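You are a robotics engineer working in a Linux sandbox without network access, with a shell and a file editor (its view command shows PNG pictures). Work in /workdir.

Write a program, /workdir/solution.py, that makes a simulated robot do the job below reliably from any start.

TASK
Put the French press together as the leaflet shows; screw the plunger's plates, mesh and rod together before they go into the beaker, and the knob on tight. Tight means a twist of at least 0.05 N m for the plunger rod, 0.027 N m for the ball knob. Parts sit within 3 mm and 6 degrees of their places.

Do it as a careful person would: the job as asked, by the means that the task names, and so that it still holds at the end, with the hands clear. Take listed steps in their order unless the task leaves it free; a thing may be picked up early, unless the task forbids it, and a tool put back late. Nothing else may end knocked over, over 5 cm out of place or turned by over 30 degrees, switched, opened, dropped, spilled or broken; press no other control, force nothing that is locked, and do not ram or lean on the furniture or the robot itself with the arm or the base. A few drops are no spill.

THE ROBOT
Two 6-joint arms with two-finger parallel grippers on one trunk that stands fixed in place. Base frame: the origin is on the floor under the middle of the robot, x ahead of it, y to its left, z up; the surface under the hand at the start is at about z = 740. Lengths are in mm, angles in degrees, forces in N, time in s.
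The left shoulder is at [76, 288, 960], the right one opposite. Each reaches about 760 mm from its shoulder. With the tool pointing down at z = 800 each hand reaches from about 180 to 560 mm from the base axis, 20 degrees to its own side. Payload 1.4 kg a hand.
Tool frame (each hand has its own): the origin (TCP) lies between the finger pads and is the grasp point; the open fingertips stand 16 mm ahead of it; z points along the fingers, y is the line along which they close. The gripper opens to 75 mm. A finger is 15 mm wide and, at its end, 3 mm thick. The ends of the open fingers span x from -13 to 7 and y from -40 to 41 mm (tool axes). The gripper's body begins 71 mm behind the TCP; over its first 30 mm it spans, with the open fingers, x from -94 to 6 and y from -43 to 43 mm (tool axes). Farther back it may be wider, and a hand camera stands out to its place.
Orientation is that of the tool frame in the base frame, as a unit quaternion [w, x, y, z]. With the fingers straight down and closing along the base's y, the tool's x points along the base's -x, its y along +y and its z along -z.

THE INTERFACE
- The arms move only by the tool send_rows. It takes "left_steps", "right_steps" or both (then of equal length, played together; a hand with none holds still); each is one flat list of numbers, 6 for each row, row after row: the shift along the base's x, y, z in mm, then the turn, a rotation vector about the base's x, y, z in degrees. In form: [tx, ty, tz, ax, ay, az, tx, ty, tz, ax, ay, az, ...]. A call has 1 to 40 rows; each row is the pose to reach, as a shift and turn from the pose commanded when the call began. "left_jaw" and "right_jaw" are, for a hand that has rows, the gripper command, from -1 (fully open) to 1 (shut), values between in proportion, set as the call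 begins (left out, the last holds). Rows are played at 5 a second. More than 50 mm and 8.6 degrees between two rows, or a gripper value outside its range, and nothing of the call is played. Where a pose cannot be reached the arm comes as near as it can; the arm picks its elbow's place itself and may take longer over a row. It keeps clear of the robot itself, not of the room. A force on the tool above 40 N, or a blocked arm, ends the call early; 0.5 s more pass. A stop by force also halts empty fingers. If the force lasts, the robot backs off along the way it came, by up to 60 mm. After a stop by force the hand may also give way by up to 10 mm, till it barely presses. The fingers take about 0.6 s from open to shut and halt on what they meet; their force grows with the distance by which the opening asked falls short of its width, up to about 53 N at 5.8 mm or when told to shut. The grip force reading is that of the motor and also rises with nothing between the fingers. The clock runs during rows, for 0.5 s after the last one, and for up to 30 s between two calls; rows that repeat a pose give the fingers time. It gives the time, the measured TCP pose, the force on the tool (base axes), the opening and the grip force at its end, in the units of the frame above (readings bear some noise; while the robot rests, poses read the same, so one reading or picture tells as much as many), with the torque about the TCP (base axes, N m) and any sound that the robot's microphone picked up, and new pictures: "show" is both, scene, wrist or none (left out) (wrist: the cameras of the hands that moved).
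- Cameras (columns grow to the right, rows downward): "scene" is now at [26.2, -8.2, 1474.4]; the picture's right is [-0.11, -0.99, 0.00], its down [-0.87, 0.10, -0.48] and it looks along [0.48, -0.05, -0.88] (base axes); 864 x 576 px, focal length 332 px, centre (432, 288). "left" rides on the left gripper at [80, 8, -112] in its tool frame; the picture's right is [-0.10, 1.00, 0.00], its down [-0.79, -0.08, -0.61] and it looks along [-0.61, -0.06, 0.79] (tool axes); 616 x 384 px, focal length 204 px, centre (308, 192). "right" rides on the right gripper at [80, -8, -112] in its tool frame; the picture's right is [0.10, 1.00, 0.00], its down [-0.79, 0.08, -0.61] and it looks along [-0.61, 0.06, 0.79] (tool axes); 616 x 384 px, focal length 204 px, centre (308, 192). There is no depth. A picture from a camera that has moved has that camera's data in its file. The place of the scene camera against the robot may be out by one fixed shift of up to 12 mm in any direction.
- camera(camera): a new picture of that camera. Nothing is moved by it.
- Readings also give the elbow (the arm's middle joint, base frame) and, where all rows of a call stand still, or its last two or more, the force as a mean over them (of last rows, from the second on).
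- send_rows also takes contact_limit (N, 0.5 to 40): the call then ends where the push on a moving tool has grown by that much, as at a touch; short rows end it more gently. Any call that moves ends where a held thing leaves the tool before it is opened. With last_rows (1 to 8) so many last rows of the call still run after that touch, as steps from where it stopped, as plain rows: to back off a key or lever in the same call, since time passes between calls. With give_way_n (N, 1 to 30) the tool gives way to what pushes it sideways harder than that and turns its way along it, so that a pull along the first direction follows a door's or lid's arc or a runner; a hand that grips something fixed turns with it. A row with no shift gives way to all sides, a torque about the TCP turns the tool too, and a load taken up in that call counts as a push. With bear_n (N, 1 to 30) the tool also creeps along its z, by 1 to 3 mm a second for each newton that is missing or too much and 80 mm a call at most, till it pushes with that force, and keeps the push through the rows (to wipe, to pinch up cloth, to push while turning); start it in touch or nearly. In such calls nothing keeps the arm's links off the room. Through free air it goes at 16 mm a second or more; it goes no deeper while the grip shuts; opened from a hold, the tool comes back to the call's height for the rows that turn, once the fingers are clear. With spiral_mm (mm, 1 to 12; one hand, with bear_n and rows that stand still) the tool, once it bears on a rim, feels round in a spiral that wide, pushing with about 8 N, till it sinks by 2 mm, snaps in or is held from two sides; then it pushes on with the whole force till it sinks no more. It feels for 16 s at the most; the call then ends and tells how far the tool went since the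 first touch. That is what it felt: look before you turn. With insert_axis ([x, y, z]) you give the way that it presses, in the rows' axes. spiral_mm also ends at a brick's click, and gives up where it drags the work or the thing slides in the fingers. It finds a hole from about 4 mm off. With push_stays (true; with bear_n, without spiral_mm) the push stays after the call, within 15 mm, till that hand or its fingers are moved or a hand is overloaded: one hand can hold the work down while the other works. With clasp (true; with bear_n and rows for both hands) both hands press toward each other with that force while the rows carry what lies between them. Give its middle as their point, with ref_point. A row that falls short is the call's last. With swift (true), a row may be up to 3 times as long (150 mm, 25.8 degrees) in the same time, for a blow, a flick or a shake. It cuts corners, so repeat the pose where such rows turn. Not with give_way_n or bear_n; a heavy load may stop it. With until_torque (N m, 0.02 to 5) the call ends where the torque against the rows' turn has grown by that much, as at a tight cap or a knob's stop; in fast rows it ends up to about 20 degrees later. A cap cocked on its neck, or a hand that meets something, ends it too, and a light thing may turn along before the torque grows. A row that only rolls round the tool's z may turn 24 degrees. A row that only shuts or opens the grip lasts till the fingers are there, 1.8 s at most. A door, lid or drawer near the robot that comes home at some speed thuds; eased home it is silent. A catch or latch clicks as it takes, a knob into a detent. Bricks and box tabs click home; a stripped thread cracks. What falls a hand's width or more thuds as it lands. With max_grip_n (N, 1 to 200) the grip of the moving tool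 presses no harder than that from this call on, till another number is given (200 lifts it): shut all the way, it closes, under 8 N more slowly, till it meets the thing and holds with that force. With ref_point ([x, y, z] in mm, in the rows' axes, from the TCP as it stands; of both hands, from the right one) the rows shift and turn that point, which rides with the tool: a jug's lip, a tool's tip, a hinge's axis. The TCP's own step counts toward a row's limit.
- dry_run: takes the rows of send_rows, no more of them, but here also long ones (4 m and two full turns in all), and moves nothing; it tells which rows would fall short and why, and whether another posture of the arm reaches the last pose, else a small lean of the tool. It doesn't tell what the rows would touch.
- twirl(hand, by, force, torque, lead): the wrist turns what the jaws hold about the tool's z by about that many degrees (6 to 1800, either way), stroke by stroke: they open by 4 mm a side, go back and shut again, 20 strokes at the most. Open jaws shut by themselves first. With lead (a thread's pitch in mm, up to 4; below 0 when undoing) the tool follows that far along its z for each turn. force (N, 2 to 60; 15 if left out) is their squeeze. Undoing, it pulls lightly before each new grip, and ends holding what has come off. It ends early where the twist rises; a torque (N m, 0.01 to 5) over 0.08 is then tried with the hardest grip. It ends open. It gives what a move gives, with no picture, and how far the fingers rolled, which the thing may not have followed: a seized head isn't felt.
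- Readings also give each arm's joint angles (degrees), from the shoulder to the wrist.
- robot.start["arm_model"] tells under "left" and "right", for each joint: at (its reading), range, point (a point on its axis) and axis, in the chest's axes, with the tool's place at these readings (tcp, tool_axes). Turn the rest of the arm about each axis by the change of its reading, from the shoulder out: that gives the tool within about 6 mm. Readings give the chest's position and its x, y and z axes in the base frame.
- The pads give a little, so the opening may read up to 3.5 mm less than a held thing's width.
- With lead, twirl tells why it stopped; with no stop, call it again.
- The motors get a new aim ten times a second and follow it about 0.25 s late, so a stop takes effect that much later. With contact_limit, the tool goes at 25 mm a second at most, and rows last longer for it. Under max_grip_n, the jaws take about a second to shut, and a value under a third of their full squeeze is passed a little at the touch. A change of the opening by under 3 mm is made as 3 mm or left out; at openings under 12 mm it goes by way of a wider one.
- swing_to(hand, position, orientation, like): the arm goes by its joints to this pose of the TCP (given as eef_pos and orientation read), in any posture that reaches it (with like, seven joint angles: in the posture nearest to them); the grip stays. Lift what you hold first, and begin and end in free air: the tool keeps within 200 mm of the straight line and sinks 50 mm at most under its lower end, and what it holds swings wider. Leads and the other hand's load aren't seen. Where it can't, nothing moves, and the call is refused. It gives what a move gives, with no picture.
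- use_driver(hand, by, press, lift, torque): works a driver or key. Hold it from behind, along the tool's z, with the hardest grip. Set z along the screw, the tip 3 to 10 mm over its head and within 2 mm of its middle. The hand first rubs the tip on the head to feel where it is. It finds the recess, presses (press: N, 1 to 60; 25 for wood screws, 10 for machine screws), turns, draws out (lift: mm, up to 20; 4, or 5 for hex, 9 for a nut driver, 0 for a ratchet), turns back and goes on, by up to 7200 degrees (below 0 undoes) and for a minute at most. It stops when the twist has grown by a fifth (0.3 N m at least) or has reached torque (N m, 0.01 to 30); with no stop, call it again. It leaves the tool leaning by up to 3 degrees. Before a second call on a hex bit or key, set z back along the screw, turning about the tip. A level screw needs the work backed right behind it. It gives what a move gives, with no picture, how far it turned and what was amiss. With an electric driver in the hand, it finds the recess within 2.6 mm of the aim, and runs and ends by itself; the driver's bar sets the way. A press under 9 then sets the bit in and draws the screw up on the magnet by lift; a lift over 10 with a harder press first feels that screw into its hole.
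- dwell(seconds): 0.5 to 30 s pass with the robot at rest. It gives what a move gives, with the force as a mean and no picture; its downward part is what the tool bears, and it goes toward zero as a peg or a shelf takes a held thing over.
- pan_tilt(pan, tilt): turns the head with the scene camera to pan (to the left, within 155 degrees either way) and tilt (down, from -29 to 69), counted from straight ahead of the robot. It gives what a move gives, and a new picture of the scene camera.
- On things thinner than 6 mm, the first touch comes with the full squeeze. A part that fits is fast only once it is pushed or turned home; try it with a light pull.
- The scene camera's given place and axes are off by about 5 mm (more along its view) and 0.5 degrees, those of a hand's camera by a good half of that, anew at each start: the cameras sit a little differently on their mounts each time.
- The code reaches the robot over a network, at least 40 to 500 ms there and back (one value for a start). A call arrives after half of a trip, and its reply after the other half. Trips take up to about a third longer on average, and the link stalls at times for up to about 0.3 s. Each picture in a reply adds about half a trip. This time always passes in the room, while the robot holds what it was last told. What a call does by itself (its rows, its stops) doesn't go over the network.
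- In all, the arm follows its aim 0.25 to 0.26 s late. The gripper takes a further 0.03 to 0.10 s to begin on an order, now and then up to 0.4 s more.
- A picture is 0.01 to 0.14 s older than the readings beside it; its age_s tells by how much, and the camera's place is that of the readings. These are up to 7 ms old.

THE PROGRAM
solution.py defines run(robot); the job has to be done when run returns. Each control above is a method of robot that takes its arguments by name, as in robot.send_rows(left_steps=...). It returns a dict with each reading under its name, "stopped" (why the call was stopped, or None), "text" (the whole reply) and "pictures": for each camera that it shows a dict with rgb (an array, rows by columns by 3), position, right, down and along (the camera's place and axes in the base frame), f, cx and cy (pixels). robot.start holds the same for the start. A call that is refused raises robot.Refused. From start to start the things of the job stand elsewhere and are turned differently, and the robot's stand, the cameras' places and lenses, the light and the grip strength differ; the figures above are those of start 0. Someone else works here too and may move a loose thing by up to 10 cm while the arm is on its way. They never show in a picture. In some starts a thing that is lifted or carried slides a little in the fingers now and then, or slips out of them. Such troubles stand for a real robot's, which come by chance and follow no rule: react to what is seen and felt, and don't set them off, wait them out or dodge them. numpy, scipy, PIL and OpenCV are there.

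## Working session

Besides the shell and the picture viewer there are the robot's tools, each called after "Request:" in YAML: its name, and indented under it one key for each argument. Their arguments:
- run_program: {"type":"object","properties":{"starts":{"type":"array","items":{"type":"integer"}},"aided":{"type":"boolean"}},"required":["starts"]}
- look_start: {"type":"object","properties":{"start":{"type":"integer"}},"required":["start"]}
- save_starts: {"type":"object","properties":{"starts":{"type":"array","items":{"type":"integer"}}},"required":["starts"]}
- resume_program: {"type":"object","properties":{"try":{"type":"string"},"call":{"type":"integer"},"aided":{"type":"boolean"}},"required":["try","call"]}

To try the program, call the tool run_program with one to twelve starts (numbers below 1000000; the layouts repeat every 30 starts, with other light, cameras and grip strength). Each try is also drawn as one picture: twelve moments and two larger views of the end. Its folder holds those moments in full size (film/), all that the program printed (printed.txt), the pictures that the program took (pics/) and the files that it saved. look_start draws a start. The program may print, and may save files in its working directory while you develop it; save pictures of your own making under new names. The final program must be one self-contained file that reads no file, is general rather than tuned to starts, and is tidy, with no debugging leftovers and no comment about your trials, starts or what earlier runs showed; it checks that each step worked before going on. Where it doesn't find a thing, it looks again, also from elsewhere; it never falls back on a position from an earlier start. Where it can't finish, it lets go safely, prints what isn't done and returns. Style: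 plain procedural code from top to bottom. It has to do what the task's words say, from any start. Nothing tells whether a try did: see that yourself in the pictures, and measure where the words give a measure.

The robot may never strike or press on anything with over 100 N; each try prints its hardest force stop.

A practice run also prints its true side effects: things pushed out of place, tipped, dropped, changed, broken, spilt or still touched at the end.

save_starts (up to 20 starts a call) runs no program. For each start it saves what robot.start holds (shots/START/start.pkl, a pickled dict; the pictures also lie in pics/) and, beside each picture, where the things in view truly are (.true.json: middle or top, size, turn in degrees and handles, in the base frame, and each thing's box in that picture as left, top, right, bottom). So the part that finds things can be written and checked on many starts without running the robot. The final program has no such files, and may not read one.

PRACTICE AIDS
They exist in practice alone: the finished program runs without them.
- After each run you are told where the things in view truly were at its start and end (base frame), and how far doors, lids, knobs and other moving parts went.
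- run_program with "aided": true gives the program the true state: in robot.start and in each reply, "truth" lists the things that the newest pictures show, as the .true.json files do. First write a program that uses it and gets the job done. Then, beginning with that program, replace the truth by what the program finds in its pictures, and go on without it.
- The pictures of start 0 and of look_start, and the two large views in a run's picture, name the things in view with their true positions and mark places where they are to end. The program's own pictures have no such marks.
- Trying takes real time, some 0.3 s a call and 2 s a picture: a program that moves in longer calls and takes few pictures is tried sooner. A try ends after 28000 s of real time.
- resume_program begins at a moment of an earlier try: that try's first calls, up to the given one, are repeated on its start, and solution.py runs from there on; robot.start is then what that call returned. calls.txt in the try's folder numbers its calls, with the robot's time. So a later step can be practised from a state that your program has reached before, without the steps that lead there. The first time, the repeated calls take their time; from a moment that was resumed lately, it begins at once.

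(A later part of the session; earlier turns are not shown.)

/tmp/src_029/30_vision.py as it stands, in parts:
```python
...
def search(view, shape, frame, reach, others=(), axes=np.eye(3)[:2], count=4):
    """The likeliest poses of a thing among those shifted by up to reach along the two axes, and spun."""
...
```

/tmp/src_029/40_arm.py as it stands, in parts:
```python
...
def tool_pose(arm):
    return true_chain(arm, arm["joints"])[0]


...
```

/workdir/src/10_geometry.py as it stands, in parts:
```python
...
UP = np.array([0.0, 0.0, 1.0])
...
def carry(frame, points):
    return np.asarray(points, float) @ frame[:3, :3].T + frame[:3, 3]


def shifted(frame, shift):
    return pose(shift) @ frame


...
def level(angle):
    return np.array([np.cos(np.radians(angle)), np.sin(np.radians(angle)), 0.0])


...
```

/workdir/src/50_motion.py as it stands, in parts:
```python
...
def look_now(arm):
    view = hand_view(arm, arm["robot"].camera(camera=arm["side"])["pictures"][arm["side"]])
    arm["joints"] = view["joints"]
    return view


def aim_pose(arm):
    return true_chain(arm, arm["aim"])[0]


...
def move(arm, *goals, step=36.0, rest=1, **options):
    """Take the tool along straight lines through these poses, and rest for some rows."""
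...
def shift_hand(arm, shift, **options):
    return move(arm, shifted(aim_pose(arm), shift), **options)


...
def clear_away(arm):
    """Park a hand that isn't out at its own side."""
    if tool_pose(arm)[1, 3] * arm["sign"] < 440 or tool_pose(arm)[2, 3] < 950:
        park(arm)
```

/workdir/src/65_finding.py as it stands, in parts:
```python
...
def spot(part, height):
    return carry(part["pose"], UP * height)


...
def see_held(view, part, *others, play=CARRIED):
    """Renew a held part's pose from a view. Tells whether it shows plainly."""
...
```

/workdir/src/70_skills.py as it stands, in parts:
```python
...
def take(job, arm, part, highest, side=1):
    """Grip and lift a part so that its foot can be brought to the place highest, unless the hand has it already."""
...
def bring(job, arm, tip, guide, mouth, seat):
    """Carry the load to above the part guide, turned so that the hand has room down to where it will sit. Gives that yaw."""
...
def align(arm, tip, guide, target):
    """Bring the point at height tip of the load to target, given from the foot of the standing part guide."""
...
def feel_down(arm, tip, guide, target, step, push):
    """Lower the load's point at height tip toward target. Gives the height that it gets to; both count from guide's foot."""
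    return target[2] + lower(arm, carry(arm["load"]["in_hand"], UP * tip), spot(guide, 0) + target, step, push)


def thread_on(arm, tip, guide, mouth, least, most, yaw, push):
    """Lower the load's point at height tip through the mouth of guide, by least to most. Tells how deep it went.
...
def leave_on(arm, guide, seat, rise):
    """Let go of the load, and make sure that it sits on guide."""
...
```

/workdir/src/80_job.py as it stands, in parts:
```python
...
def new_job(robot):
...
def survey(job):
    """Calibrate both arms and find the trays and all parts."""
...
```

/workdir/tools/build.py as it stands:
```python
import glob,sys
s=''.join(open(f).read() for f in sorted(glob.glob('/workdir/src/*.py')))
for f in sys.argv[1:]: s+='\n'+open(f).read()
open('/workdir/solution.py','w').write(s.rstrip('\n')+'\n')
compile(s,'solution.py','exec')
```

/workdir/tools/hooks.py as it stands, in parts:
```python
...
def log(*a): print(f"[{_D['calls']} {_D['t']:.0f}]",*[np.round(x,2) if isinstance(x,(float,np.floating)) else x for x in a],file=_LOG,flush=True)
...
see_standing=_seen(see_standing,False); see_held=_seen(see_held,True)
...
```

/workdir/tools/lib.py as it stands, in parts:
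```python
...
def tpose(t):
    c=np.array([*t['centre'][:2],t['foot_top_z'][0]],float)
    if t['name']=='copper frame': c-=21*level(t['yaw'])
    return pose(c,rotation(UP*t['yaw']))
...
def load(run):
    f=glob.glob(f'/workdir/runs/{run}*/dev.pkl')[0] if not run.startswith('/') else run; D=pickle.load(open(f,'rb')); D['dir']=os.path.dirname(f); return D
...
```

Request:
run_program:
  starts: [95,97,81,48,102,103,104,105,106,107,108,109]
  aided: true

```text
start 95: the program ran to its end; ended at 1411 s after 629 calls; force stops 0; side effects: none; picture: runs/032_start95/film.png
truly, at the start (base frame, mm): copper frame middle [497.0, -15.0, 789.0], turned 102.0 degrees; glass beaker middle [469.0, -375.0, 806.0], turned -126.0 degrees; bottom plate middle [405.0, 240.0, 759.0], turned -90.0 degrees; mesh disc middle [495.0, 240.0, 757.0], turned -90.0 degrees; spring plate middle [495.0, 150.0, 759.0], turned -90.0 degrees; strainer collar middle [525.0, -297.0, 756.0], turned -126.0 degrees; copper lid middle [391.0, -319.0, 757.0], turned -126.0 degrees; plunger rod middle [405.0, 150.0, 821.0], turned -90.0 degrees; ball knob middle [447.0, -241.0, 757.0], turned -126.0 degrees; red napkin middle [411.0, -626.0, 756.0], its own corners [[376.0, -599.0, 741.0], [423.0, -547.0, 752.0], [509.0, -595.0, 766.0], [349.0, -722.0, 741.0]], 32% lying open; teal tray middle [458.0, -308.0, 747.0], turned -126.0 degrees; blue tray middle [450.0, 195.0, 752.0], turned -90.0 degrees
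truly, at the end (base frame, mm): copper frame middle [289.0, -11.0, 789.0], turned 124.0 degrees; glass beaker middle [301.0, -29.0, 812.0], turned -78.0 degrees; bottom plate middle [301.0, -29.0, 769.0], turned -117.0 degrees; mesh disc middle [301.0, -30.0, 765.0], turned -122.0 degrees; spring plate middle [301.0, -29.0, 769.0], turned -63.0 degrees; strainer collar middle [300.0, -29.0, 871.0], turned -85.0 degrees; copper lid middle [300.0, -28.0, 890.0], turned -76.0 degrees; plunger rod middle [301.0, -29.0, 849.0], turned -123.0 degrees; ball knob middle [301.0, -29.0, 930.0], turned 176.0 degrees; red napkin middle [411.0, -626.0, 756.0], its own corners [[376.0, -599.0, 741.0], [423.0, -547.0, 752.0], [509.0, -595.0, 766.0], [349.0, -722.0, 741.0]], 32% lying open; teal tray middle [458.0, -308.0, 747.0], turned -126.0 degrees; blue tray middle [450.0, 195.0, 752.0], turned -90.0 degrees
The French press is together.

start 97: the program ran to its end; ended at 1311 s after 642 calls; force stops 0; side effects: none; picture: runs/032_start97/film.png
truly, at the start (base frame, mm): copper frame middle [477.0, -114.0, 789.0], turned 63.0 degrees; glass beaker middle [450.0, -407.0, 806.0], turned -102.0 degrees; bottom plate middle [405.0, 190.0, 759.0], turned -90.0 degrees; mesh disc middle [495.0, 190.0, 757.0], turned -90.0 degrees; spring plate middle [495.0, 100.0, 759.0], turned -90.0 degrees; strainer collar middle [471.0, -313.0, 756.0], turned -102.0 degrees; copper lid middle [357.0, -386.0, 757.0], turned -102.0 degrees; plunger rod middle [405.0, 100.0, 821.0], turned -90.0 degrees; ball knob middle [377.0, -292.0, 757.0], turned -102.0 degrees; teal tray middle [414.0, -349.0, 747.0], turned -102.0 degrees; blue tray middle [450.0,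 145.0, 752.0], turned -90.0 degrees
truly, at the end (base frame, mm): copper frame middle [298.0, -3.0, 789.0], turned 101.0 degrees; glass beaker middle [301.0, -24.0, 812.0], turned -43.0 degrees; mesh disc middle [300.0, -25.0, 765.0], turned -66.0 degrees; spring plate middle [300.0, -25.0, 769.0], turned -69.0 degrees; strainer collar middle [301.0, -25.0, 871.0], turned -57.0 degrees; copper lid middle [301.0, -26.0, 890.0], turned -41.0 degrees; plunger rod middle [301.0, -26.0, 849.0], turned -133.0 degrees; ball knob middle [301.0, -26.0, 930.0], turned -153.0 degrees; teal tray middle [414.0, -349.0, 747.0], turned -102.0 degrees; red napkin middle [411.0, -676.0, 756.0], its own corners [[376.0, -649.0, 741.0], [423.0, -597.0, 752.0], [509.0, -644.0, 766.0], [349.0, -771.0, 741.0]], 32% lying open; blue tray middle [450.0, 146.0, 752.0], turned -90.0 degrees
The French press is together.

start 81: the program ran to its end; ended at 566 s after 160 calls; force stops 0; side effects: press frame on the floor; press beaker on the floor; picture: runs/032_start81/film.png
truly, at the start (base frame, mm): copper frame middle [466.0, -28.0, 789.0], turned 41.0 degrees; glass beaker middle [444.0, -343.0, 806.0], turned -89.0 degrees; bottom plate middle [416.0, 237.0, 759.0], turned -88.0 degrees; mesh disc middle [506.0, 240.0, 757.0], turned -88.0 degrees; spring plate middle [509.0, 150.0, 759.0], turned -88.0 degrees; strainer collar middle [442.0, -247.0, 756.0], turned -89.0 degrees; copper lid middle [348.0, -345.0, 757.0], turned -89.0 degrees; plunger rod middle [419.0, 147.0, 821.0], turned -88.0 degrees; ball knob middle [346.0, -249.0, 757.0], turned -89.0 degrees; teal tray middle [395.0, -296.0, 747.0], turned -89.0 degrees; blue tray middle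 [463.0, 193.0, 752.0], turned -88.0 degrees
truly, at the end (base frame, mm): copper frame middle [227.0, -560.0, 49.0], turned -83.0 degrees; glass beaker middle [423.0, -696.0, 30.0], turned 101.0 degrees; bottom plate middle [416.0, 237.0, 759.0], turned -88.0 degrees; mesh disc middle [506.0, 240.0, 757.0], turned -88.0 degrees; spring plate middle [509.0, 150.0, 759.0], turned -88.0 degrees; strainer collar middle [442.0, -247.0, 756.0], turned -89.0 degrees; copper lid middle [348.0, -345.0, 757.0], turned -89.0 degrees; plunger rod middle [419.0, 147.0, 821.0], turned -88.0 degrees; ball knob middle [346.0, -249.0, 757.0], turned -89.0 degrees; red napkin middle [411.0, -626.0, 756.0], its own corners [[376.0, -599.0, 741.0], [423.0, -547.0, 752.0], [509.0, -594.0, 766.0], [349.0, -721.0, 741.0]], 32% lying open; teal tray middle [395.0, -296.0, 747.0], turned -89.0 degrees; blue tray middle [463.0, 193.0, 752.0], turned -88.0 degrees
the right arm was stopped: stopped in row 4 (right hand): the held thing left the tool; the commanded pose is now the measured one
the right arm was stopped: stopped in row 10 (right hand): the held thing left the tool; the commanded pose is now the measured one
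the beaker is not to be seen
the beaker is not to be seen
the beaker is not to be seen
Not done: the beaker in the frame; the mesh on the bottom plate; the spring plate on the mesh; the rod on the stud; screwing the rod tight; the plunger in the beaker; the collar in the beaker; the lid on the collar; the knob on the rod; screwing the knob tight

start 48: the program ran to its end; ended at 1378 s after 620 calls; force stops 0; side effects: none; picture: runs/032_start48/film.png
truly, at the start (base frame, mm): copper frame middle [521.0, -35.0, 789.0], turned -149.0 degrees; glass beaker middle [491.0, -360.0, 806.0], turned -97.0 degrees; bottom plate middle [405.0, 240.0, 759.0], turned -90.0 degrees; mesh disc middle [495.0, 240.0, 757.0], turned -90.0 degrees; spring plate middle [495.0, 150.0, 759.0], turned -90.0 degrees; strainer collar middle [502.0, -265.0, 756.0], turned -97.0 degrees; copper lid middle [395.0, -349.0, 757.0], turned -97.0 degrees; plunger rod middle [405.0, 150.0, 821.0], turned -90.0 degrees; ball knob middle [406.0, -253.0, 757.0], turned -97.0 degrees; teal tray middle [448.0, -307.0, 747.0], turned -97.0 degrees; blue tray middle [450.0, 195.0, 752.0], turned -90.0 degrees
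truly, at the end (base frame, mm): copper frame middle [284.0, -46.0, 789.0], turned -139.0 degrees; glass beaker middle [299.0, -32.0, 812.0], turned -48.0 degrees; mesh disc middle [299.0, -34.0, 765.0], turned -112.0 degrees; spring plate middle [299.0, -33.0, 769.0], turned -60.0 degrees; strainer collar middle [298.0, -33.0, 871.0], turned -53.0 degrees; copper lid middle [298.0, -33.0, 890.0], turned -51.0 degrees; plunger rod middle [298.0, -33.0, 849.0], turned -120.0 degrees; ball knob middle [298.0, -33.0, 930.0], turned -157.0 degrees; red napkin middle [411.0, -626.0, 756.0], its own corners [[376.0, -599.0, 741.0], [423.0, -547.0, 752.0], [509.0, -594.0, 766.0], [349.0, -721.0, 741.0]], 32% lying open; teal tray middle [448.0, -307.0, 747.0], turned -97.0 degrees; blue tray middle [450.0, 196.0, 752.0], turned -90.0 degrees
The French press is together.

start 102: the program ran to its end; ended at 1229 s after 586 calls; force stops 0; side effects: none; picture: runs/032_start102/film.png
truly, at the start (base frame, mm): copper frame middle [477.0, -176.0, 789.0], turned -55.0 degrees; glass beaker middle [442.0, -436.0, 806.0], turned -89.0 degrees; bottom plate middle [405.0, 140.0, 759.0], turned -90.0 degrees; mesh disc middle [495.0, 140.0, 757.0], turned -90.0 degrees; spring plate middle [495.0, 50.0, 759.0], turned -90.0 degrees; strainer collar middle [440.0, -340.0, 756.0], turned -89.0 degrees; copper lid middle [346.0, -438.0, 757.0], turned -89.0 degrees; plunger rod middle [405.0, 50.0, 821.0], turned -90.0 degrees; ball knob middle [344.0, -342.0, 757.0], turned -89.0 degrees; teal tray middle [393.0, -389.0, 747.0], turned -89.0 degrees; blue tray middle [450.0, 95.0, 752.0], turned -90.0 degrees
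truly, at the end (base frame, mm): copper frame middle [316.0, -45.0, 789.0], turned -30.0 degrees; glass beaker middle [297.0, -35.0, 812.0], turned -27.0 degrees; bottom plate middle [298.0, -37.0, 769.0], turned -89.0 degrees; mesh disc middle [297.0, -37.0, 765.0], turned -34.0 degrees; spring plate middle [297.0, -36.0, 769.0], turned -40.0 degrees; strainer collar middle [298.0, -36.0, 871.0], turned -32.0 degrees; copper lid middle [298.0, -37.0, 890.0], turned -21.0 degrees; plunger rod middle [298.0, -37.0, 849.0], turned -100.0 degrees; ball knob middle [298.0, -37.0, 930.0], turned -136.0 degrees; teal tray middle [393.0, -389.0, 747.0], turned -89.0 degrees; red napkin middle [411.0, -726.0, 756.0], its own corners [[376.0, -699.0, 741.0], [423.0, -647.0, 752.0], [509.0, -695.0, 766.0], [349.0, -822.0, 741.0]], 32% lying open
The French press is together.

start 103: the program ran to its end; ended at 1509 s after 762 calls; force stops 0; side effects: none; picture: runs/032_start103/film.png
truly, at the start (base frame, mm): copper frame middle [494.0, -155.0, 789.0], turned 144.0 degrees; glass beaker middle [530.0, -409.0, 806.0], turned -95.0 degrees; bottom plate middle [440.0, 186.0, 759.0], turned -89.0 degrees; mesh disc middle [530.0, 187.0, 757.0], turned -89.0 degrees; spring plate middle [531.0, 97.0, 759.0], turned -89.0 degrees; strainer collar middle [538.0, -314.0, 756.0], turned -95.0 degrees; copper lid middle [434.0, -401.0, 757.0], turned -95.0 degrees; plunger rod middle [441.0, 96.0, 821.0], turned -89.0 degrees; ball knob middle [442.0, -306.0, 757.0], turned -95.0 degrees; teal tray middle [486.0, -358.0, 747.0], turned -95.0 degrees; blue tray middle [486.0, 142.0, 752.0], turned -89.0 degrees
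truly, at the end (base frame, mm): copper frame middle [324.0, -22.0, 789.0], turned 172.0 degrees; glass beaker middle [344.0, -24.0, 812.0], turned -42.0 degrees; bottom plate middle [343.0, -25.0, 769.0], turned -89.0 degrees; mesh disc middle [344.0, -26.0, 765.0], turned -18.0 degrees; spring plate middle [344.0, -25.0, 769.0], turned -23.0 degrees; strainer collar middle [343.0, -25.0, 871.0], turned -51.0 degrees; copper lid middle [343.0, -25.0, 890.0], turned -21.0 degrees; plunger rod middle [343.0, -25.0, 849.0], turned -96.0 degrees; ball knob middle [343.0, -25.0, 930.0], turned -148.0 degrees; teal tray middle [486.0, -358.0, 747.0], turned -95.0 degrees; red napkin middle [461.0, -676.0, 756.0], its own corners [[426.0, -649.0, 741.0], [473.0, -597.0, 752.0], [559.0, -645.0, 766.0], [399.0, -772.0, 741.0]], 32% lying open
The French press is together.

start 104: the program ran to its end; ended at 1287 s after 642 calls; force stops 0; side effects: none; picture: runs/032_start104/film.png
truly, at the start (base frame, mm): copper frame middle [501.0, 11.0, 789.0], turned 39.0 degrees; glass beaker middle [502.0, -250.0, 806.0], turned -90.0 degrees; bottom plate middle [405.0, 340.0, 759.0], turned -90.0 degrees; mesh disc middle [495.0, 340.0, 757.0], turned -90.0 degrees; spring plate middle [495.0, 250.0, 759.0], turned -90.0 degrees; strainer collar middle [502.0, -154.0, 756.0], turned -90.0 degrees; copper lid middle [406.0, -250.0, 757.0], turned -90.0 degrees; plunger rod middle [405.0, 250.0, 821.0], turned -90.0 degrees; ball knob middle [406.0, -154.0, 757.0], turned -90.0 degrees; red napkin middle [411.0, -526.0, 756.0], its own corners [[376.0, -499.0, 741.0], [423.0, -447.0, 752.0], [509.0, -495.0, 766.0], [349.0, -622.0, 741.0]], 32%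 lying open; teal tray middle [454.0, -202.0, 747.0], turned -90.0 degrees; blue tray middle [450.0, 295.0, 752.0], turned -90.0 degrees
truly, at the end (base frame, mm): copper frame middle [309.0, -10.0, 789.0], turned 60.0 degrees; glass beaker middle [297.0, -29.0, 812.0], turned -56.0 degrees; mesh disc middle [297.0, -30.0, 765.0], turned -110.0 degrees; spring plate middle [297.0, -30.0, 769.0], turned -68.0 degrees; strainer collar middle [296.0, -29.0, 871.0], turned -45.0 degrees; copper lid middle [296.0, -29.0, 890.0], turned -6.0 degrees; plunger rod middle [296.0, -29.0, 849.0], turned -120.0 degrees; ball knob middle [296.0, -29.0, 930.0], turned -160.0 degrees; red napkin middle [411.0, -526.0, 756.0], its own corners [[376.0, -499.0, 741.0], [423.0, -447.0, 752.0], [509.0, -495.0, 766.0], [349.0, -622.0, 741.0]], 32% lying open; blue tray middle [450.0, 296.0, 752.0], turned -90.0 degrees; teal tray middle [454.0, -202.0, 747.0], turned -90.0 degrees
The French press is together.

start 105: the program ran to its end; ended at 1437 s after 722 calls; force stops 0; side effects: none; picture: runs/032_start105/film.png
truly, at the start (base frame, mm): copper frame middle [442.0, -36.0, 789.0], turned -109.0 degrees; glass beaker middle [543.0, -340.0, 806.0], turned -92.0 degrees; bottom plate middle [405.0, 240.0, 759.0], turned -90.0 degrees; mesh disc middle [495.0, 240.0, 757.0], turned -90.0 degrees; spring plate middle [495.0, 150.0, 759.0], turned -90.0 degrees; strainer collar middle [547.0, -244.0, 756.0], turned -92.0 degrees; copper lid middle [447.0, -337.0, 757.0], turned -92.0 degrees; plunger rod middle [405.0, 150.0, 821.0], turned -90.0 degrees; ball knob middle [451.0, -241.0, 757.0], turned -92.0 degrees; teal tray middle [497.0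, -291.0, 747.0], turned -92.0 degrees; blue tray middle [450.0, 195.0, 752.0], turned -90.0 degrees
truly, at the end (base frame, mm): copper frame middle [295.0, -48.0, 789.0], turned -104.0 degrees; glass beaker middle [300.0, -28.0, 812.0], turned -43.0 degrees; mesh disc middle [299.0, -28.0, 765.0], turned -84.0 degrees; spring plate middle [299.0, -29.0, 769.0], turned -43.0 degrees; strainer collar middle [299.0, -28.0, 871.0], turned -44.0 degrees; copper lid middle [298.0, -29.0, 890.0], turned -50.0 degrees; plunger rod middle [299.0, -29.0, 849.0], turned -91.0 degrees; ball knob middle [299.0, -29.0, 930.0], turned -142.0 degrees; red napkin middle [411.0, -626.0, 756.0], its own corners [[376.0, -599.0, 741.0], [423.0, -547.0, 752.0], [509.0, -594.0, 766.0], [349.0, -721.0, 741.0]], 32% lying open; teal tray middle [497.0, -291.0, 747.0], turned -92.0 degrees; blue tray middle [449.0, 196.0, 752.0], turned -90.0 degrees
The French press is together.

start 106: the program ran to its end; ended at 1487 s after 773 calls; force stops 0; side effects: none; picture: runs/032_start106/film.png
truly, at the start (base frame, mm): copper frame middle [568.0, 74.0, 789.0], turned 113.0 degrees; glass beaker middle [569.0, -238.0, 806.0], turned -92.0 degrees; bottom plate middle [475.0, 342.0, 759.0], turned -92.0 degrees; mesh disc middle [565.0, 339.0, 757.0], turned -92.0 degrees; spring plate middle [562.0, 249.0, 759.0], turned -92.0 degrees; strainer collar middle [572.0, -143.0, 756.0], turned -92.0 degrees; copper lid middle [473.0, -235.0, 757.0], turned -92.0 degrees; plunger rod middle [472.0, 252.0, 821.0], turned -92.0 degrees; ball knob middle [476.0, -140.0, 757.0], turned -92.0 degrees; red napkin middle [461.0, -526.0, 756.0], its own corners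 [[426.0, -499.0, 741.0], [473.0, -447.0, 752.0], [559.0, -495.0, 766.0], [399.0, -622.0, 741.0]], 32% lying open; blue tray middle [519.0, 295.0, 752.0], turned -92.0 degrees; teal tray middle [522.0, -189.0, 747.0], turned -92.0 degrees
truly, at the end (base frame, mm): copper frame middle [333.0, 0.0, 789.0], turned 96.0 degrees; glass beaker middle [335.0, -20.0, 812.0], turned -57.0 degrees; mesh disc middle [335.0, -21.0, 765.0], turned -37.0 degrees; spring plate middle [334.0, -21.0, 769.0], turned -42.0 degrees; strainer collar middle [334.0, -20.0, 871.0], turned -65.0 degrees; copper lid middle [333.0, -21.0, 890.0], turned -54.0 degrees; plunger rod middle [334.0, -21.0, 849.0], turned -107.0 degrees; ball knob middle [334.0, -21.0, 930.0], turned -163.0 degrees; red napkin middle [461.0, -526.0, 756.0], its own corners [[426.0, -499.0, 741.0], [473.0, -447.0, 752.0], [559.0, -495.0, 766.0], [399.0, -622.0, 741.0]], 32% lying open; blue tray middle [514.0, 294.0, 752.0], turned -91.0 degrees; teal tray middle [522.0, -189.0, 747.0], turned -92.0 degrees
The French press is together.

start 107: the program ran to its end; ended at 1276 s after 612 calls; force stops 0; side effects: none; picture: runs/032_start107/film.png
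truly, at the start (base frame, mm): copper frame middle [489.0, 40.0, 789.0], turned -93.0 degrees; glass beaker middle [525.0, -308.0, 806.0], turned -99.0 degrees; bottom plate middle [352.0, 288.0, 759.0], turned -88.0 degrees; mesh disc middle [442.0, 291.0, 757.0], turned -88.0 degrees; spring plate middle [445.0, 201.0, 759.0], turned -88.0 degrees; strainer collar middle [541.0, -213.0, 756.0], turned -99.0 degrees; copper lid middle [431.0, -292.0, 757.0], turned -99.0 degrees; plunger rod middle [355.0, 198.0, 821.0], turned -88.0 degrees; ball knob middle [446.0, -198.0, 757.0], turned -99.0 degrees; blue tray middle [399.0, 244.0, 752.0], turned -88.0 degrees; teal tray middle [486.0, -253.0, 747.0], turned -99.0 degrees
truly, at the end (base frame, mm): copper frame middle [293.0, -35.0, 789.0], turned -123.0 degrees; glass beaker middle [304.0, -18.0, 812.0], turned -54.0 degrees; mesh disc middle [305.0, -19.0, 765.0], turned -123.0 degrees; spring plate middle [304.0, -20.0, 769.0], turned -65.0 degrees; strainer collar middle [304.0, -19.0, 871.0], turned -58.0 degrees; copper lid middle [304.0, -19.0, 890.0], turned -36.0 degrees; plunger rod middle [305.0, -20.0, 849.0], turned -116.0 degrees; ball knob middle [305.0, -20.0, 930.0], turned -161.0 degrees; red napkin middle [411.0, -576.0, 756.0], its own corners [[376.0, -549.0, 741.0], [423.0, -497.0, 752.0], [509.0, -544.0, 766.0], [349.0, -671.0, 741.0]], 32% lying open; blue tray middle [398.0, 245.0, 752.0], turned -88.0 degrees; teal tray middle [486.0, -253.0, 747.0], turned -99.0 degrees
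the spring plate isn't seen under the hand
The French press is together.

start 108: the program ran to its end; ended at 1270 s after 585 calls; force stops 0; side effects: none; picture: runs/032_start108/film.png
truly, at the start (base frame, mm): copper frame middle [521.0, -35.0, 789.0], turned -149.0 degrees; glass beaker middle [491.0, -360.0, 806.0], turned -97.0 degrees; bottom plate middle [405.0, 240.0, 759.0], turned -90.0 degrees; mesh disc middle [495.0, 240.0, 757.0], turned -90.0 degrees; spring plate middle [495.0, 150.0, 759.0], turned -90.0 degrees; strainer collar middle [502.0, -265.0, 756.0], turned -97.0 degrees; copper lid middle [395.0, -349.0, 757.0], turned -97.0 degrees; plunger rod middle [405.0, 150.0, 821.0], turned -90.0 degrees; ball knob middle [406.0, -253.0, 757.0], turned -97.0 degrees; red napkin middle [411.0, -626.0, 756.0], its own corners [[376.0, -599.0, 741.0], [423.0, -547.0, 752.0], [509.0, -594.0, 766.0], [349.0, -721.0, 741.0]], 32% lying open; teal tray middle [448.0, -307.0, 747.0], turned -97.0 degrees; blue tray middle [450.0, 195.0, 752.0], turned -90.0 degrees
truly, at the end (base frame, mm): copper frame middle [283.0, -44.0, 789.0], turned -139.0 degrees; glass beaker middle [298.0, -30.0, 812.0], turned -46.0 degrees; mesh disc middle [297.0, -30.0, 765.0], turned -102.0 degrees; spring plate middle [297.0, -31.0, 769.0], turned -48.0 degrees; strainer collar middle [297.0, -30.0, 871.0], turned -59.0 degrees; copper lid middle [297.0, -30.0, 890.0], turned -123.0 degrees; plunger rod middle [297.0, -30.0, 849.0], turned -109.0 degrees; ball knob middle [297.0, -30.0, 930.0], turned -158.0 degrees; red napkin middle [411.0, -626.0, 756.0], its own corners [[376.0, -599.0, 741.0], [423.0, -547.0, 752.0], [509.0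, -594.0, 766.0], [349.0, -721.0, 741.0]], 32% lying open; teal tray middle [448.0, -307.0, 747.0], turned -97.0 degrees; blue tray middle [450.0, 195.0, 752.0], turned -90.0 degrees
The French press is together.

start 109: the program ran to its end; ended at 1529 s after 890 calls; force stops 0; side effects: none; picture: runs/032_start109/film.png
truly, at the start (base frame, mm): copper frame middle [510.0, -84.0, 789.0], turned -75.0 degrees; glass beaker middle [575.0, -362.0, 806.0], turned -97.0 degrees; bottom plate middle [455.0, 240.0, 759.0], turned -90.0 degrees; mesh disc middle [545.0, 240.0, 757.0], turned -90.0 degrees; spring plate middle [545.0, 150.0, 759.0], turned -90.0 degrees; strainer collar middle [587.0, -267.0, 756.0], turned -97.0 degrees; copper lid middle [479.0, -350.0, 757.0], turned -97.0 degrees; plunger rod middle [455.0, 150.0, 821.0], turned -90.0 degrees; ball knob middle [491.0, -254.0, 757.0], turned -97.0 degrees; red napkin middle [461.0, -626.0, 756.0], its own corners [[426.0, -599.0, 741.0], [473.0, -547.0, 752.0], [559.0, -595.0, 766.0], [399.0, -722.0, 741.0]], 32% lying open; blue tray middle [500.0, 195.0, 752.0], turned -90.0 degrees; teal tray middle [533.0, -308.0, 747.0], turned -97.0 degrees
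truly, at the end (base frame, mm): copper frame middle [346.0, -52.0, 789.0], turned -62.0 degrees; glass beaker middle [335.0, -34.0, 812.0], turned -52.0 degrees; mesh disc middle [335.0, -35.0, 765.0], turned -91.0 degrees; spring plate middle [334.0, -35.0, 769.0], turned -36.0 degrees; strainer collar middle [334.0, -34.0, 871.0], turned -56.0 degrees; copper lid middle [334.0, -34.0, 890.0], turned -22.0 degrees; plunger rod middle [335.0, -34.0, 849.0], turned -102.0 degrees; ball knob middle [335.0, -34.0, 930.0], turned -150.0 degrees; red napkin middle [461.0, -626.0, 756.0], its own corners [[426.0, -599.0, 741.0], [473.0, -547.0, 752.0], [559.0, -595.0, 766.0], [399.0, -722.0, 741.0]], 32% lying open; teal tray middle [533.0, -308.0, 747.0], turned -97.0 degrees; blue tray middle [500.0, 196.0, 752.0], turned -90.0 degrees
the spring plate doesn't go onto the mesh
the spring plate isn't seen under the hand
The French press is together.
```

```bash
cd /workdir; tools/T 032; grep -A200 "SURVEY" runs/032_start81/log.txt | cut -c1-165 | head -70
```

```text
102: S-fra | R 4>-4r8>-8r6>-10r4 | K -15>-36F>-36r6>-36r3
103: mes:3 spr:7 | R 6>1r5>-4r6>-7r4 | K -37>-52r13>-52r4>-52r4
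104: | R 7>-3r9>-5r4>-7r4 | K -24>-40r14>-40r4>-40r4
105: bea:5 | R 6>-1r5>-8r8>-9r4 col:2 | K -39>-51r11>-51r4>-51r4
106: spr:9 | R 5>-2r6>-5r4>-7r4 | K -39>-56r14>-56r4>-56r4
107: S-fra !screw_rod | R 9>-2r13>-7r9>-7r4 | K -26>-46r15>-45r4>-45r4
108: | R 10>-1r9>-6r8>-6r4 | K -33>-49F>-49r4>-49r4
109: S-fra !stack_spring_plate spr:3 | R 7>-2r8!screw_rod >-7r6>-10r10>-11r11 S-col | K -35>-48r12>-49r4>-48r4
48: | R 16>0r15>-5r5>-6r8 | K -21>-38F>-37r4>-37r4
81: S-fra !seat_beaker !seat_beaker THUD !recover !seat_beaker THUD !seat_beaker 
95: S-fra | R 18>0>-5r6>-6r5 | K -46>-61r13>-61r5>-61r4
97: | R 18>-1>-8r13>-9r12 | K -5>-21r13>-21r4>-20r4
[56 147] SURVEY  
[57 153] best_stance pitch 6 twist 0
[58 157]   v22 stand frame [448.3 -42.6 740. ] m 0.69 442  y 41 dz -1.6 | 450 -42 740 t0 y41
[59 159]   v23 stand frame [447.4 -42.6 740. ] m 0.72 469  y 37 dz -1.7 | 450 -42 740 t0 y41
[64 164]   v24 stand frame [448.9 -43.  740. ] m 0.78 493  y 39 dz -0.7 | 450 -42 740 t0 y41
[65 166]   v25 held frame [447.6 -42.7 740. ] m 0.36 459  in [ 2.5 32.5 93.2] [-6.1  0.2] lean 0.1 op 4.6 | 446 -43 739 t2 y46
[67 169]   v26 SLIDE frame [ 2.5 32.5 93.2] [ 5.6 34.5 93.2] [-8.1 -1.2]
[67 169]   v26 held frame [436.3 -46.6 760.8] m 0.65 459  in [ 5.6 34.6 93.3] [-8.1 -1.2] lean 3.9 op 4.6 | 440 -47 757 t3 y46
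[67 169] take frame  
[67 169] best_stance pitch 8 twist 0
[68 173]   v27 held frame [298.9 -27.4 761.9] m 0.61 456  in [ 5.5 34.6 93.6] [-8.  -1.2] lean 1.2 op 4.6 | 300 -28 761 t0 y62
[77 185] let_go  
[77 185]   v28 stand frame [301.5 -25.4 740. ] m 0.73 482  y 54 dz 0.0 | 303 -26 740 t0 y62
[77 185] put_down True 
[77 185] FETCH_FRAME  
[77 185] best_stance pitch 3 twist 0
[78 188]   v29 stand beaker [ 442.8 -343.4  744. ] m 0.64 269  y 0 dz -2.3 | 444 -343 744 t0 y-89
[79 190]   v30 stand beaker [ 442.9 -343.1  744. ] m 0.62 297  y 0 dz -1.5 | 444 -343 744 t0 y-89
[81 192]   v31 stand beaker [ 443.3 -342.3  744. ] m 0.59 353  y 0 dz -2.5 | 444 -343 744 t0 y-89
[82 194]   v32 held beaker [ 443.6 -342.4  744. ] m 0.65 323  in [  3.1   0.4 114.7] [-2.8 -0. ] lean 0.4 op 59.1 | 444 -344 744 t0 y-89
[84 197]   v33 held beaker [ 439.9 -342.3  772.3] m 0.58 324  in [  3.    0.4 115. ] [-2.8 -0.1] lean 0.7 op 59.1 | 441 -343 771 t1 y-88
[84 197] take beaker  
[84 197] best_stance pitch 3 twist 0
[85 200]    >> send_rows stopped in row 4 (right hand): the held thing left the tool; the commanded pose is now the measured one ['stopped in row 4 (right hand): the
[85 200] !!! seat_beaker Mishap('the right arm was stopped: stopped in row 4 (right hand): the held thing left the tool; the commanded pose is now the measured one')
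[91 211] find beaker True [34, 35] [ 441.6 -344.8  744. ] | 442 -346 744 t0 y-85
[92 216] RECOVER False 
[92 216] best_stance pitch 3 twist 0
[93 219]   v36 stand beaker [ 441.2 -346.3  744. ] m 0.63 269  y 0 dz -1.1 | 442 -346 744 t0 y-85
[94 220]   v37 stand beaker [ 441.2 -345.8  744. ] m 0.62 297  y 0 dz -3.2 | 442 -346 744 t0 y-85
[98 224]   v38 stand beaker [ 441.5 -346.5  744. ] m 0.59 355  y 0 dz -2.2 | 442 -346 744 t0 y-85
[99 227]   v39 held beaker [ 441.7 -345.7  744. ] m 0.65 326  in [  4.6   0.5 115.1] [-2.8 -0.1] lean 0.5 op 58.7 | 442 -346 744 t0 y-85
[101 230]   v40 held beaker [ 436.7 -345.2  772.2] m 0.62 325  in [  5.    0.5 115.6] [-3.  -0.1] lean 0.7 op 58.7 | 439 -345 772 t1 y-85
[101 230] take beaker  
[101 230] best_stance pitch 3 twist 0
[102 233]    >> send_rows stopped in row 10 (right hand): the held thing left the tool; the commanded pose is now the measured one ['stopped in row 10 (right hand): 
[102 233] !!! seat_beaker Mishap('the right arm was stopped: stopped in row 10 (right hand): the held thing left the tool; the commanded pose is now the measured one
[103 234]    >> send_rows None ['heard: thud, thud']
[108 243] find beaker False [41, 42]  | 423 -696 -9 t90 y101
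[109 249] find beaker False [41, 42, 43]  | 423 -696 -9 t90 y101
[110 257] find beaker False [41, 42, 43, 44]  | 423 -696 -9 t90 y101
[111 268] find beaker False [41, 42, 43, 44, 45]  | 423 -696 -9 t90 y101
[112 284] find beaker False [41, 42, 43, 44, 45, 46]  | 423 -696 -9 t90 y101
[112 284] !!! recover Mishap('the beaker is not to be seen') 
[112 284] best_stance pitch 3 twist 0
[113 306]   v47 stand beaker [ 388.8 -171.4  740. ] m 0.11 267 NO! y 0 dz 0.1 | 423 -696 -9 t90 y101
[116 312] find beaker False [48, 49]  | 423 -696 -9 t90 y101
[117 317] find beaker False [48, 49, 50]  | 423 -696 -9 t90 y101
[118 324] find beaker False [48, 49, 50, 51]  | 423 -696 -9 t90 y101
[119 336] find beaker False [48, 49, 50, 51, 52]  | 423 -696 -9 t90 y101
[120 362] find beaker False [48, 49, 50, 51, 52, 53]  | 423 -696 -9 t90 y101
[120 362] !!! seat_beaker Mishap('the beaker is not to be seen') 
[125 395] RECOVER False 
[125 395] best_stance pitch 3 twist 0
[126 398]   v54 stand beaker [ 372.5 -169.2  740. ] m 0.13 277 NO! y 0 dz -0.8 | 423 -696 -9 t90 y101
[129 405] find beaker False [55, 56]  | 423 -696 -9 t90 y101
[130 410] find beaker True [55, 56, 57] [287.7 -50.3 740. ] | 423 -696 -9 t90 y101
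[130 410] best_stance pitch 3 twist 0
[131 419]   v58 stand beaker [293.5 -36.  740. ] m 0.37 261  y 0 dz -3.8 | 423 -696 -9 t90 y101
[132 421]   v59 stand beaker [298.5 -31.2 740. ] m 0.35 292  y 0 dz 0.9 | 423 -696 -9 t90 y101
[135 424]   v60 stand beaker [295.6 -34.6 740. ] m 0.35 356  y 0 dz 0.6 | 423 -696 -9 t90 y101
[140 437] find beaker False [62, 63]  | 423 -696 -9 t90 y101
[141 442] find beaker True [62, 63, 64] [283.1 -44.9 740. ] | 423 -696 -9 t90 y101
[141 442] best_stance pitch 3 twist 0
[142 449]   v65 stand beaker [287.7 -39.5 740. ] m 0.35 264  y 0 dz -0.7 | 423 -696 -9 t90 y101
[143 451]   v66 stand beaker [291.1 -36.9 740. ] m 0.34 297  y 0 dz -2.5 | 423 -696 -9 t90 y101
[146 454]   v67 stand beaker [293.8 -35.1 740. ] m 0.27 348  y 0 dz 0.3 | 423 -696 -9 t90 y101
[151 472] find beaker False [69, 70]  | 423 -696 -9 t90 y101
[152 476] find beaker False [69, 70, 71]  | 423 -696 -9 t90 y101
[153 486] find beaker False [69, 70, 71, 72]  | 423 -696 -9 t90 y101
```

```bash
cd /workdir && grep -A28 "STACK_MESH" runs/032_start106/log.txt | cut -c1-165; grep -A22 "STACK_MESH" runs/032_start109/log.txt | cut -c1-165
```

```text
[155 310] STACK_MESH  
[155 310] best_stance pitch 12 twist -30
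[156 315]   v48 stand spring plate [564.8 247.7 756. ] m 0.98 89  y 16 dz 0.1 | 562 248 756 t0 y-92
[157 317]   v49 stand spring plate [565.  247.5 756. ] m 0.98 91  y 16 dz 1.0 | 562 248 756 t0 y-92
[163 323]   v50 stand spring plate [565.  247.7 756. ] m 0.98 92  y 16 dz 0.9 | 562 248 756 t0 y-92
[164 326]   v51 held spring plate [564.4 246.8 756. ] m 0.98 92  in [-1.1 -0.3  8. ] [-12.    0.2] lean 0.0 op 50.4 | 561 247 756 t0 y-91
[166 329]   v52 held spring plate [560.9 247.6 783.3] m 0.96 92  in [-1.1 -0.3  7.9] [-11.8   0.2] lean 0.5 op 50.4 | 557 248 783 t1 y-91
[166 329] take spring plate  
[166 329] best_stance pitch 12 twist 15
[167 332]   v53 held spring plate [508.5 354.1 800. ] m 0.9 92  in [-1.1 -0.3  7.9] [-11.8   0.2] lean 0.3 op 50.4 | 506 351 799 t1 y-35
[167 332]   v53 stand mesh [479. 345. 754.] m 0.76 86  y 64 dz -1.2 | 475 341 754 t0 y-30
[169 335]   v54 held spring plate [478.4 346.9 788. ] m 0.93 92  in [-1.1 -0.3  7.9] [-11.8   0.2] lean 0.2 op 50.4 | 475 345 787 t0 y-35
[169 335]   v54 stand mesh [478.4 342.  754. ] m 0.62 57  y 64 dz 2.7 | 475 341 754 t0 y-30
[173 339]   v55 held spring plate [477.8 342.3 779.4] m 0.93 92  in [-1.1 -0.3  7.9] [-11.9   0.2] lean 0.3 op 50.4 | 475 340 779 t1 y-35
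[173 339]   v55 stand mesh [478.9 341.9 754. ] m 0.8 46  y 64 dz -1.2 | 475 341 754 t0 y-30
[178 344]   v56 held spring plate [479.2 342.6 778.4] m 0.93 92  in [-1.1 -0.3  7.9] [-11.9   0.2] lean 0.2 op 50.4 | 476 340 778 t1 y-35
[178 344]   v56 stand mesh [479.3 342.2 754. ] m 0.7 46  y 64 dz -1.4 | 475 341 754 t0 y-30
[181 347] feel_down mesh 20.14 
[182 347]   v57 held spring plate [480.8 342.7 774.1] m 0.94 92  in [-1.1 -0.3  7.9] [-11.9   0.2] lean 0.4 op 50.4 | 478 341 774 t1 y-35
[182 347]   v57 stand mesh [478.  343.9 754. ] m 0.75 47  y 64 dz -0.5 | 475 341 754 t0 y-30
[184 349]   v58 held spring plate [478.  343.  774.6] m 0.93 92  in [-1.1 -0.3  7.9] [-11.9   0.2] lean 0.3 op 50.4 | 475 340 774 t1 y-35
[184 349]   v58 stand mesh [478.3 344.6 754. ] m 0.72 44  y 64 dz -1.4 | 475 341 754 t0 y-30
[189 354]   v59 held spring plate [478.9 344.9 780.6] m 0.93 92  in [-1.1 -0.3  7.9] [-11.9   0.2] lean 0.5 op 50.4 | 476 342 779 t1 y-35
[189 354]   v59 stand mesh [478.5 345.4 754. ] m 0.83 47  y 64 dz -1.3 | 475 341 754 t0 y-30
[195 361] feel_down mesh 19.67 
[196 361]   v60 held spring plate [478.1 345.9 774.2] m 0.94 92  in [-1.1 -0.3  7.9] [-11.9   0.2] lean 0.1 op 50.4 | 475 344 774 t0 y-35
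[196 361]   v60 stand mesh [479.  342.5 754. ] m 0.81 47  y 64 dz -1.2 | 475 341 754 t0 y-30
[198 363]   v61 held spring plate [478.2 346.8 774.3] m 0.91 92  in [-1.1 -0.3  7.9] [-11.9   0.2] lean 0.1 op 50.4 | 475 344 774 t0 y-35
[198 363]   v61 stand mesh [479.  343.4 754. ] m 0.83 47  y 64 dz -1.2 | 475 341 754 t0 y-30
[149 293] STACK_MESH  
[149 293] best_stance pitch 6 twist -15
[150 297]   v47 stand spring plate [542.  141.2 756. ] m 0.99 89  y 54 dz -1.0 | 545 150 756 t0 y-90
[151 298]   v48 stand spring plate [540.8 141.5 756. ] m 0.98 91  y 90 dz -1.5 | 545 150 756 t0 y-90
[153 300]   v49 stand spring plate [539.7 141.8 756. ] m 0.92 92  y 90 dz -2.0 | 545 150 756 t0 y-90
[154 303]   v50 held spring plate [539.5 141.7 756. ] m 0.92 92  in [-1.8  0.1  5.2] [-6.1  0.3] lean 0.1 op 50.7 | 544 150 756 t1 y-90
[156 306]   v51 held spring plate [536.7 143.  784.7] m 0.84 92  in [-1.8  0.1  5.3] [-6.3  0.4] lean 0.8 op 50.7 | 541 151 784 t1 y-90
[156 306] take spring plate  
[156 306] best_stance pitch 6 twist 30
[157 309]   v52 held spring plate [483.6 242.9 798.7] m 0.85 92  in [-1.8  0.1  5.3] [-6.2  0.5] lean 0.2 op 50.7 | 486 249 797 t2 y-37
[157 309]   v52 stand mesh [455.9 235.1 754. ] m 0.93 87  y 2 dz -0.6 | 457 240 754 t0 y-90
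[159 311]   v53 held spring plate [457.3 236.1 788.4] m 0.87 92  in [-1.8  0.1  5.3] [-6.3  0.4] lean 0.2 op 50.7 | 460 244 786 t2 y-37
[159 311]   v53 stand mesh [455.8 233.  754. ] m 0.91 54  y 2 dz 0.7 | 457 240 754 t0 y-90
[164 315]   v54 held spring plate [454.2 232.9 778.7] m 0.87 92  in [-1.8  0.1  5.3] [-6.3  0.5] lean 0.3 op 50.7 | 457 241 776 t1 y-37
[164 315]   v54 stand mesh [454.9 232.4 754. ] m 0.74 51  y 2 dz 0.2 | 457 240 754 t0 y-90
[168 319] feel_down mesh 18.72 
[169 319]   v55 held spring plate [454.3 232.4 773. ] m 0.91 92  in [-1.8  0.1  5.3] [-6.3  0.5] lean 0.6 op 50.7 | 457 240 772 t1 y-37
[169 319]   v55 stand mesh [455.6 232.7 754. ] m 0.84 36  y 2 dz 2.0 | 457 240 754 t0 y-89
[171 321]   v56 held spring plate [456.7 232.8 775.1] m 0.9 92  in [-1.8  0.1  5.3] [-6.3  0.5] lean 0.3 op 50.7 | 460 240 773 t1 y-37
[171 321]   v56 stand mesh [456.9 233.4 754. ] m 0.85 40  y 2 dz 1.5 | 458 240 754 t0 y-90
[176 325]   v57 held spring plate [456.8 233.9 776.3] m 0.89 92  in [-1.8  0.1  5.3] [-6.3  0.4] lean 0.4 op 50.7 | 459 240 774 t1 y-37
[176 325]   v57 stand mesh [457.5 234.5 754. ] m 0.78 40  y 2 dz 1.8 | 458 240 754 t0 y-90
[179 328]   v58 held spring plate [458.3 235.4 778.2] m 0.85 92  in [-1.8  0.1  5.4] [-6.2  0.4] lean 0.4 op 50.7 | 461 241 776 t1 y-37
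```

```bash
cd /workdir && cat > /tmp/pecks.py <<'E'
exec(open('/workdir/tools/lib.py').read())
import re
run,name,guide=sys.argv[1:4]
D=load(run); L=open(D['dir']+'/log.txt').read().split('\n')
last=None
for k,l in enumerate(L):
    m=re.search(r'v(\d+) held '+name+r' \[(.*?)\]',l)
    if m:
        e=D['views'][int(m.group(1))]; T=e['T']; f={x[0]:x[1] for x in e['fits']}
        N={'mesh':'mesh disc','beaker':'glass beaker','frame':'copper frame'}
        a,b=T[N.get(name,name)],T[N.get(guide,guide)]
        held=[x[1] for x in e['fits'] if x[2]][-1]; st=[x[1] for x in e['fits'] if not x[2]]
        cur=f"true {(tpose(a)-tpose(b))[:3,3].round().astype(int)} t{a['tilt']}/{b['tilt']} est {(held-st[-1])[:3,3].round(1) if st else ''}"
        if 'feel_down' in L[k-1]: print(m.group(1),'before',last,'| after',cur,'|',L[k-1].split()[-1])
        last=cur
E
python3 /tmp/pecks.py 032_start109 "spring plate" "bottom plate"; python3 /tmp/pecks.py 032_start106 "spring plate" "bottom plate";  python3 /tmp/pecks.py 032_start103 "spring plate" "bottom plate"; python3 /tmp/pecks.py 032_start105 "beaker" "frame"
```

```text
55 before true [ 1  1 32] t1/0 est [-0.7  0.5 24.7] | after true [ 1  0 28] t1/0 est [-1.3 -0.3 19. ] | 18.72
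59 before true [ 4  1 32] t1/0 est [ 0.5  0.6 24.2] | after true [ 6  1 29] t2/0 est [ 3.3  0.6 20.7] | 20.38
62 before true [ 4  2 34] t1/0 est [ 0.4  0.7 26.4] | after true [ 5  2 29] t2/0 est [ 2.5  0.9 20.7] | 20.25
66 before true [ 4  2 34] t2/0 est [ 1.   0.6 26.5] | after true [ 5  2 29] t2/0 est [ 2.4  0.9 20.7] | 20.62
69 before true [ 3  1 33] t2/0 est [-0.   0.6 25.3] | after true [ 6  1 31] t2/0 est [ 2.7 -0.1 23.1] | 22.86
71 before true [ 3  1 31] t2/0 est [ 0.2  0.7 24.3] | after true [ 6  1 31] t2/0 est [ 3.3 -0.4 22.6] | 22.57
73 before true [ 3  1 31] t2/0 est [ 0.4  0.8 23.6] | after true [ 6  1 29] t2/0 est [ 2.9 -0.2 21.4] | 21.39
76 before true [ 4  1 33] t2/0 est [ 0.9 -0.  25.7] | after true [ 6  1 29] t2/0 est [ 2.7 -0.2 20.9] | 20.72
79 before true [ 4  1 34] t2/0 est [ 0.4  0.2 26.5] | after true [ 5  2 29] t2/0 est [ 2.   1.  20.4] | 20.39
85 before true [ 3  1 33] t2/0 est [ 0.   0.5 25.3] | after true [ 5  1 29] t2/0 est [ 2.1 -0.1 20.6] | 20.38
89 before true [ 4  1 33] t2/0 est [ 0.9  0.1 25.9] | after true [ 5  1 29] t2/0 est [ 2.8  0.5 20.7] | 20.32
94 before true [ 3  1 32] t2/0 est [-0.2  0.4 24.5] | after true [ 5  1 29] t2/0 est [ 1.7  0.3 20.5] | 20.02
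98 before true [ 3  2 32] t2/0 est [-0.4  1.2 24.4] | after true [ 4  2 29] t2/0 est [ 1.3  0.9 20.6] | 20.5
103 before true [ 4  1 33] t2/0 est [ 0.5 -0.2 25.1] | after true [ 5  0 29] t2/0 est [ 1.7 -0.4 20.5] | 20.13
106 before true [ 3  0 33] t2/0 est [-0.5 -0.8 25.9] | after true [ 5 -1 29] t2/0 est [ 2.5 -1.6 20.7] | 20.47
109 before true [ 1  0 32] t2/0 est [-0.3 -0.6 24.9] | after true [ 4 -1 31] t2/0 est [ 1.6 -1.4 23. ] | 22.64
113 before true [ 2  1 33] t2/0 est [-0.2 -0.1 24.8] | after true [ 3  0 29] t2/0 est [ 0.5 -0.2 20.7] | 20.45
117 before true [ 1  1 33] t2/0 est [-1.7 -0.1 25.5] | after true [ 3  0 29] t2/0 est [ 0.4 -0.3 20.9] | 20.86
57 before true [ 2 -1 34] t1/0 est [-0.1  0.3 24.4] | after true [ 4  0 30] t1/0 est [ 2.8 -1.2 20.1] | 20.14
60 before true [ 2  1 35] t1/0 est [ 0.5 -0.5 26.6] | after true [ 1  3 30] t0/0 est [-0.9  3.4 20.2] | 19.67
66 before true [ 2  0 34] t1/0 est [ 0.4 -1.2 24.8] | after true [ 0  2 30] t0/0 est [-0.3  3.2 20.2] | 19.79
71 before true [ 0  2 34] t1/0 est [-0.3  0.8 24.7] | after true [ 0  0 28] t0/0 est [-0.8  1.4 18.2] | 17.97
74 before true [ 2  1 33] t1/0 est [ 0.6 -0.7 24.5] | after true [ 1  1 29] t0/0 est [-0.5  1.9 19.4] | 19.03
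77 before true [ 0  2 33] t1/0 est [ 0.   0.4 24.4] | after true [ 0  1 28] t0/0 est [ 0.5  0.2 19. ] | 18.64
81 before true [-1  2 33] t1/0 est [-1.6  0.1 24.2] | after true [-1  2 28] t0/0 est [-1.8  1.9 19. ] | 18.75
87 before true [-2  0 32] t1/0 est [-2.  -1.5 23.4] | after true [ 0  3 30] t0/0 est [-0.9  3.5 20.3] | 19.77
66 before true [ 1 -2 34] t0/0 est [ 0.8 -0.2 24.6] | after true [ 1 -2 29] t0/0 est [ 1.6 -0.5 18.8] | 18.99
70 before true [ 0 -1 34] t0/0 est [ 0.3  0.3 24.2] | after true [ 1 -1 29] t0/0 est [ 1.6  0.2 19.1] | 19.22
73 before true [ 0 -1 33] t1/0 est [-0.3  0.5 24.3] | after true [ 1  0 28] t0/0 est [ 1.  -0.2 18.5] | 18.32
76 before true [ 0 -2 33] t1/0 est [-0.2 -0.8 23.5] | after true [ 2 -2 32] t0/0 est [ 2.2 -1.3 22.2] | 22.22
79 before true [ 0 -2 35] t1/0 est [-0.4 -0.8 26.2] | after true [ 1 -1 29] t0/0 est [ 0.5  0.3 18.5] | 18.55
83 before true [ 0 -1 33] t1/0 est [-0.2 -0.8 24.4] | after true [ 2 -2 30] t0/0 est [ 1.7 -1.1 19.8] | 19.71
40 before true [ -5  -3 100] t1/0 est [  0.7  -1.5 103.6] | after true [-5 -1 97] t1/0 est [-0.1  0.7 99.2] | 99.21
45 before true [ -5  -2 100] t2/0 est [ -0.8  -1.1 102.8] | after true [-5 -2 97] t1/0 est [ 0.1  0.8 99. ] | 98.46
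48 before true [ -4  -1 100] t2/0 est [ -0.5  -1.5 102.7] | after true [-5 -2 97] t2/0 est [-0.8 -0.8 99.5] | 98.61
54 before true [ -3  -2 101] t2/0 est [  2.4  -1.  104.2] | after true [-4 -3 96] t2/0 est [ 0.5 -0.9 99. ] | 98.83
```

```bash
cd /workdir && cat > exp/wig.py <<'E'
def wiggle(arm, size):
    aim = aim_pose(arm)
    move(arm, *[shifted(aim, radius * level(60 * k)) for k, radius in enumerate(np.linspace(1.5, size, 18))], aim)
def trials(job, disc, guide, mouth, seat, n, rng):
    arm=job['left']
    take(job, arm, disc, spot(guide, mouth + 25))
    yaw = bring(job, arm, 0, guide, mouth, seat)
    for k in range(n):
        off=[0,2.0,3.2][k%3]; size=[3.5,5.5][k//3%2]
        beside=off*level(rng.uniform(0,360))
        align(arm,0,guide,beside+UP*(mouth+5))
        before=(spot(disc,0)-spot(guide,0))[:2]
        d1=mouth-feel_down(arm,0,guide,beside+UP*(mouth-9.5),2.5,3)
        d2=d3=np.nan
        if d1<5.5:
            wiggle(arm,size)
            d2=mouth-(carry(tool_pose(arm),disc['in_hand'][:3,3])-spot(guide,0))[2]
            here=carry(tool_pose(arm),disc['in_hand'][:3,3])-spot(guide,0)
            d3=mouth-feel_down(arm,0,guide,here*[1,1,0]+UP*(mouth-9.5),2.5,1.5)
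        log('TRIAL',disc['name'][:4],off,size,before,'d',d1,d2,d3)
        shift_hand(arm,UP*(8+max(0,np.nanmax([d1,d3]))),step=5)
        view=look_now(arm); see_held(view,disc,guide); see_standing(view,guide,5,disc)
    thread_on(arm, 0, guide, mouth, 5.5, 9.5, yaw, 3)
    leave_on(arm, guide, seat, 50)
def run(robot):
    job=new_job(robot); survey(job)
    rng=np.random.default_rng(int(abs(robot.start['left_eef_pos'][0])*100))
    clear_away(job['right'])
    trials(job,job['mesh'],job['bottom plate'],30,10,3,rng)
    trials(job,job['spring plate'],job['mesh'],20,2,12,rng)
E
python3 tools/build.py exp/wig.py tools/hooks.py
```

```text
(no output)
```

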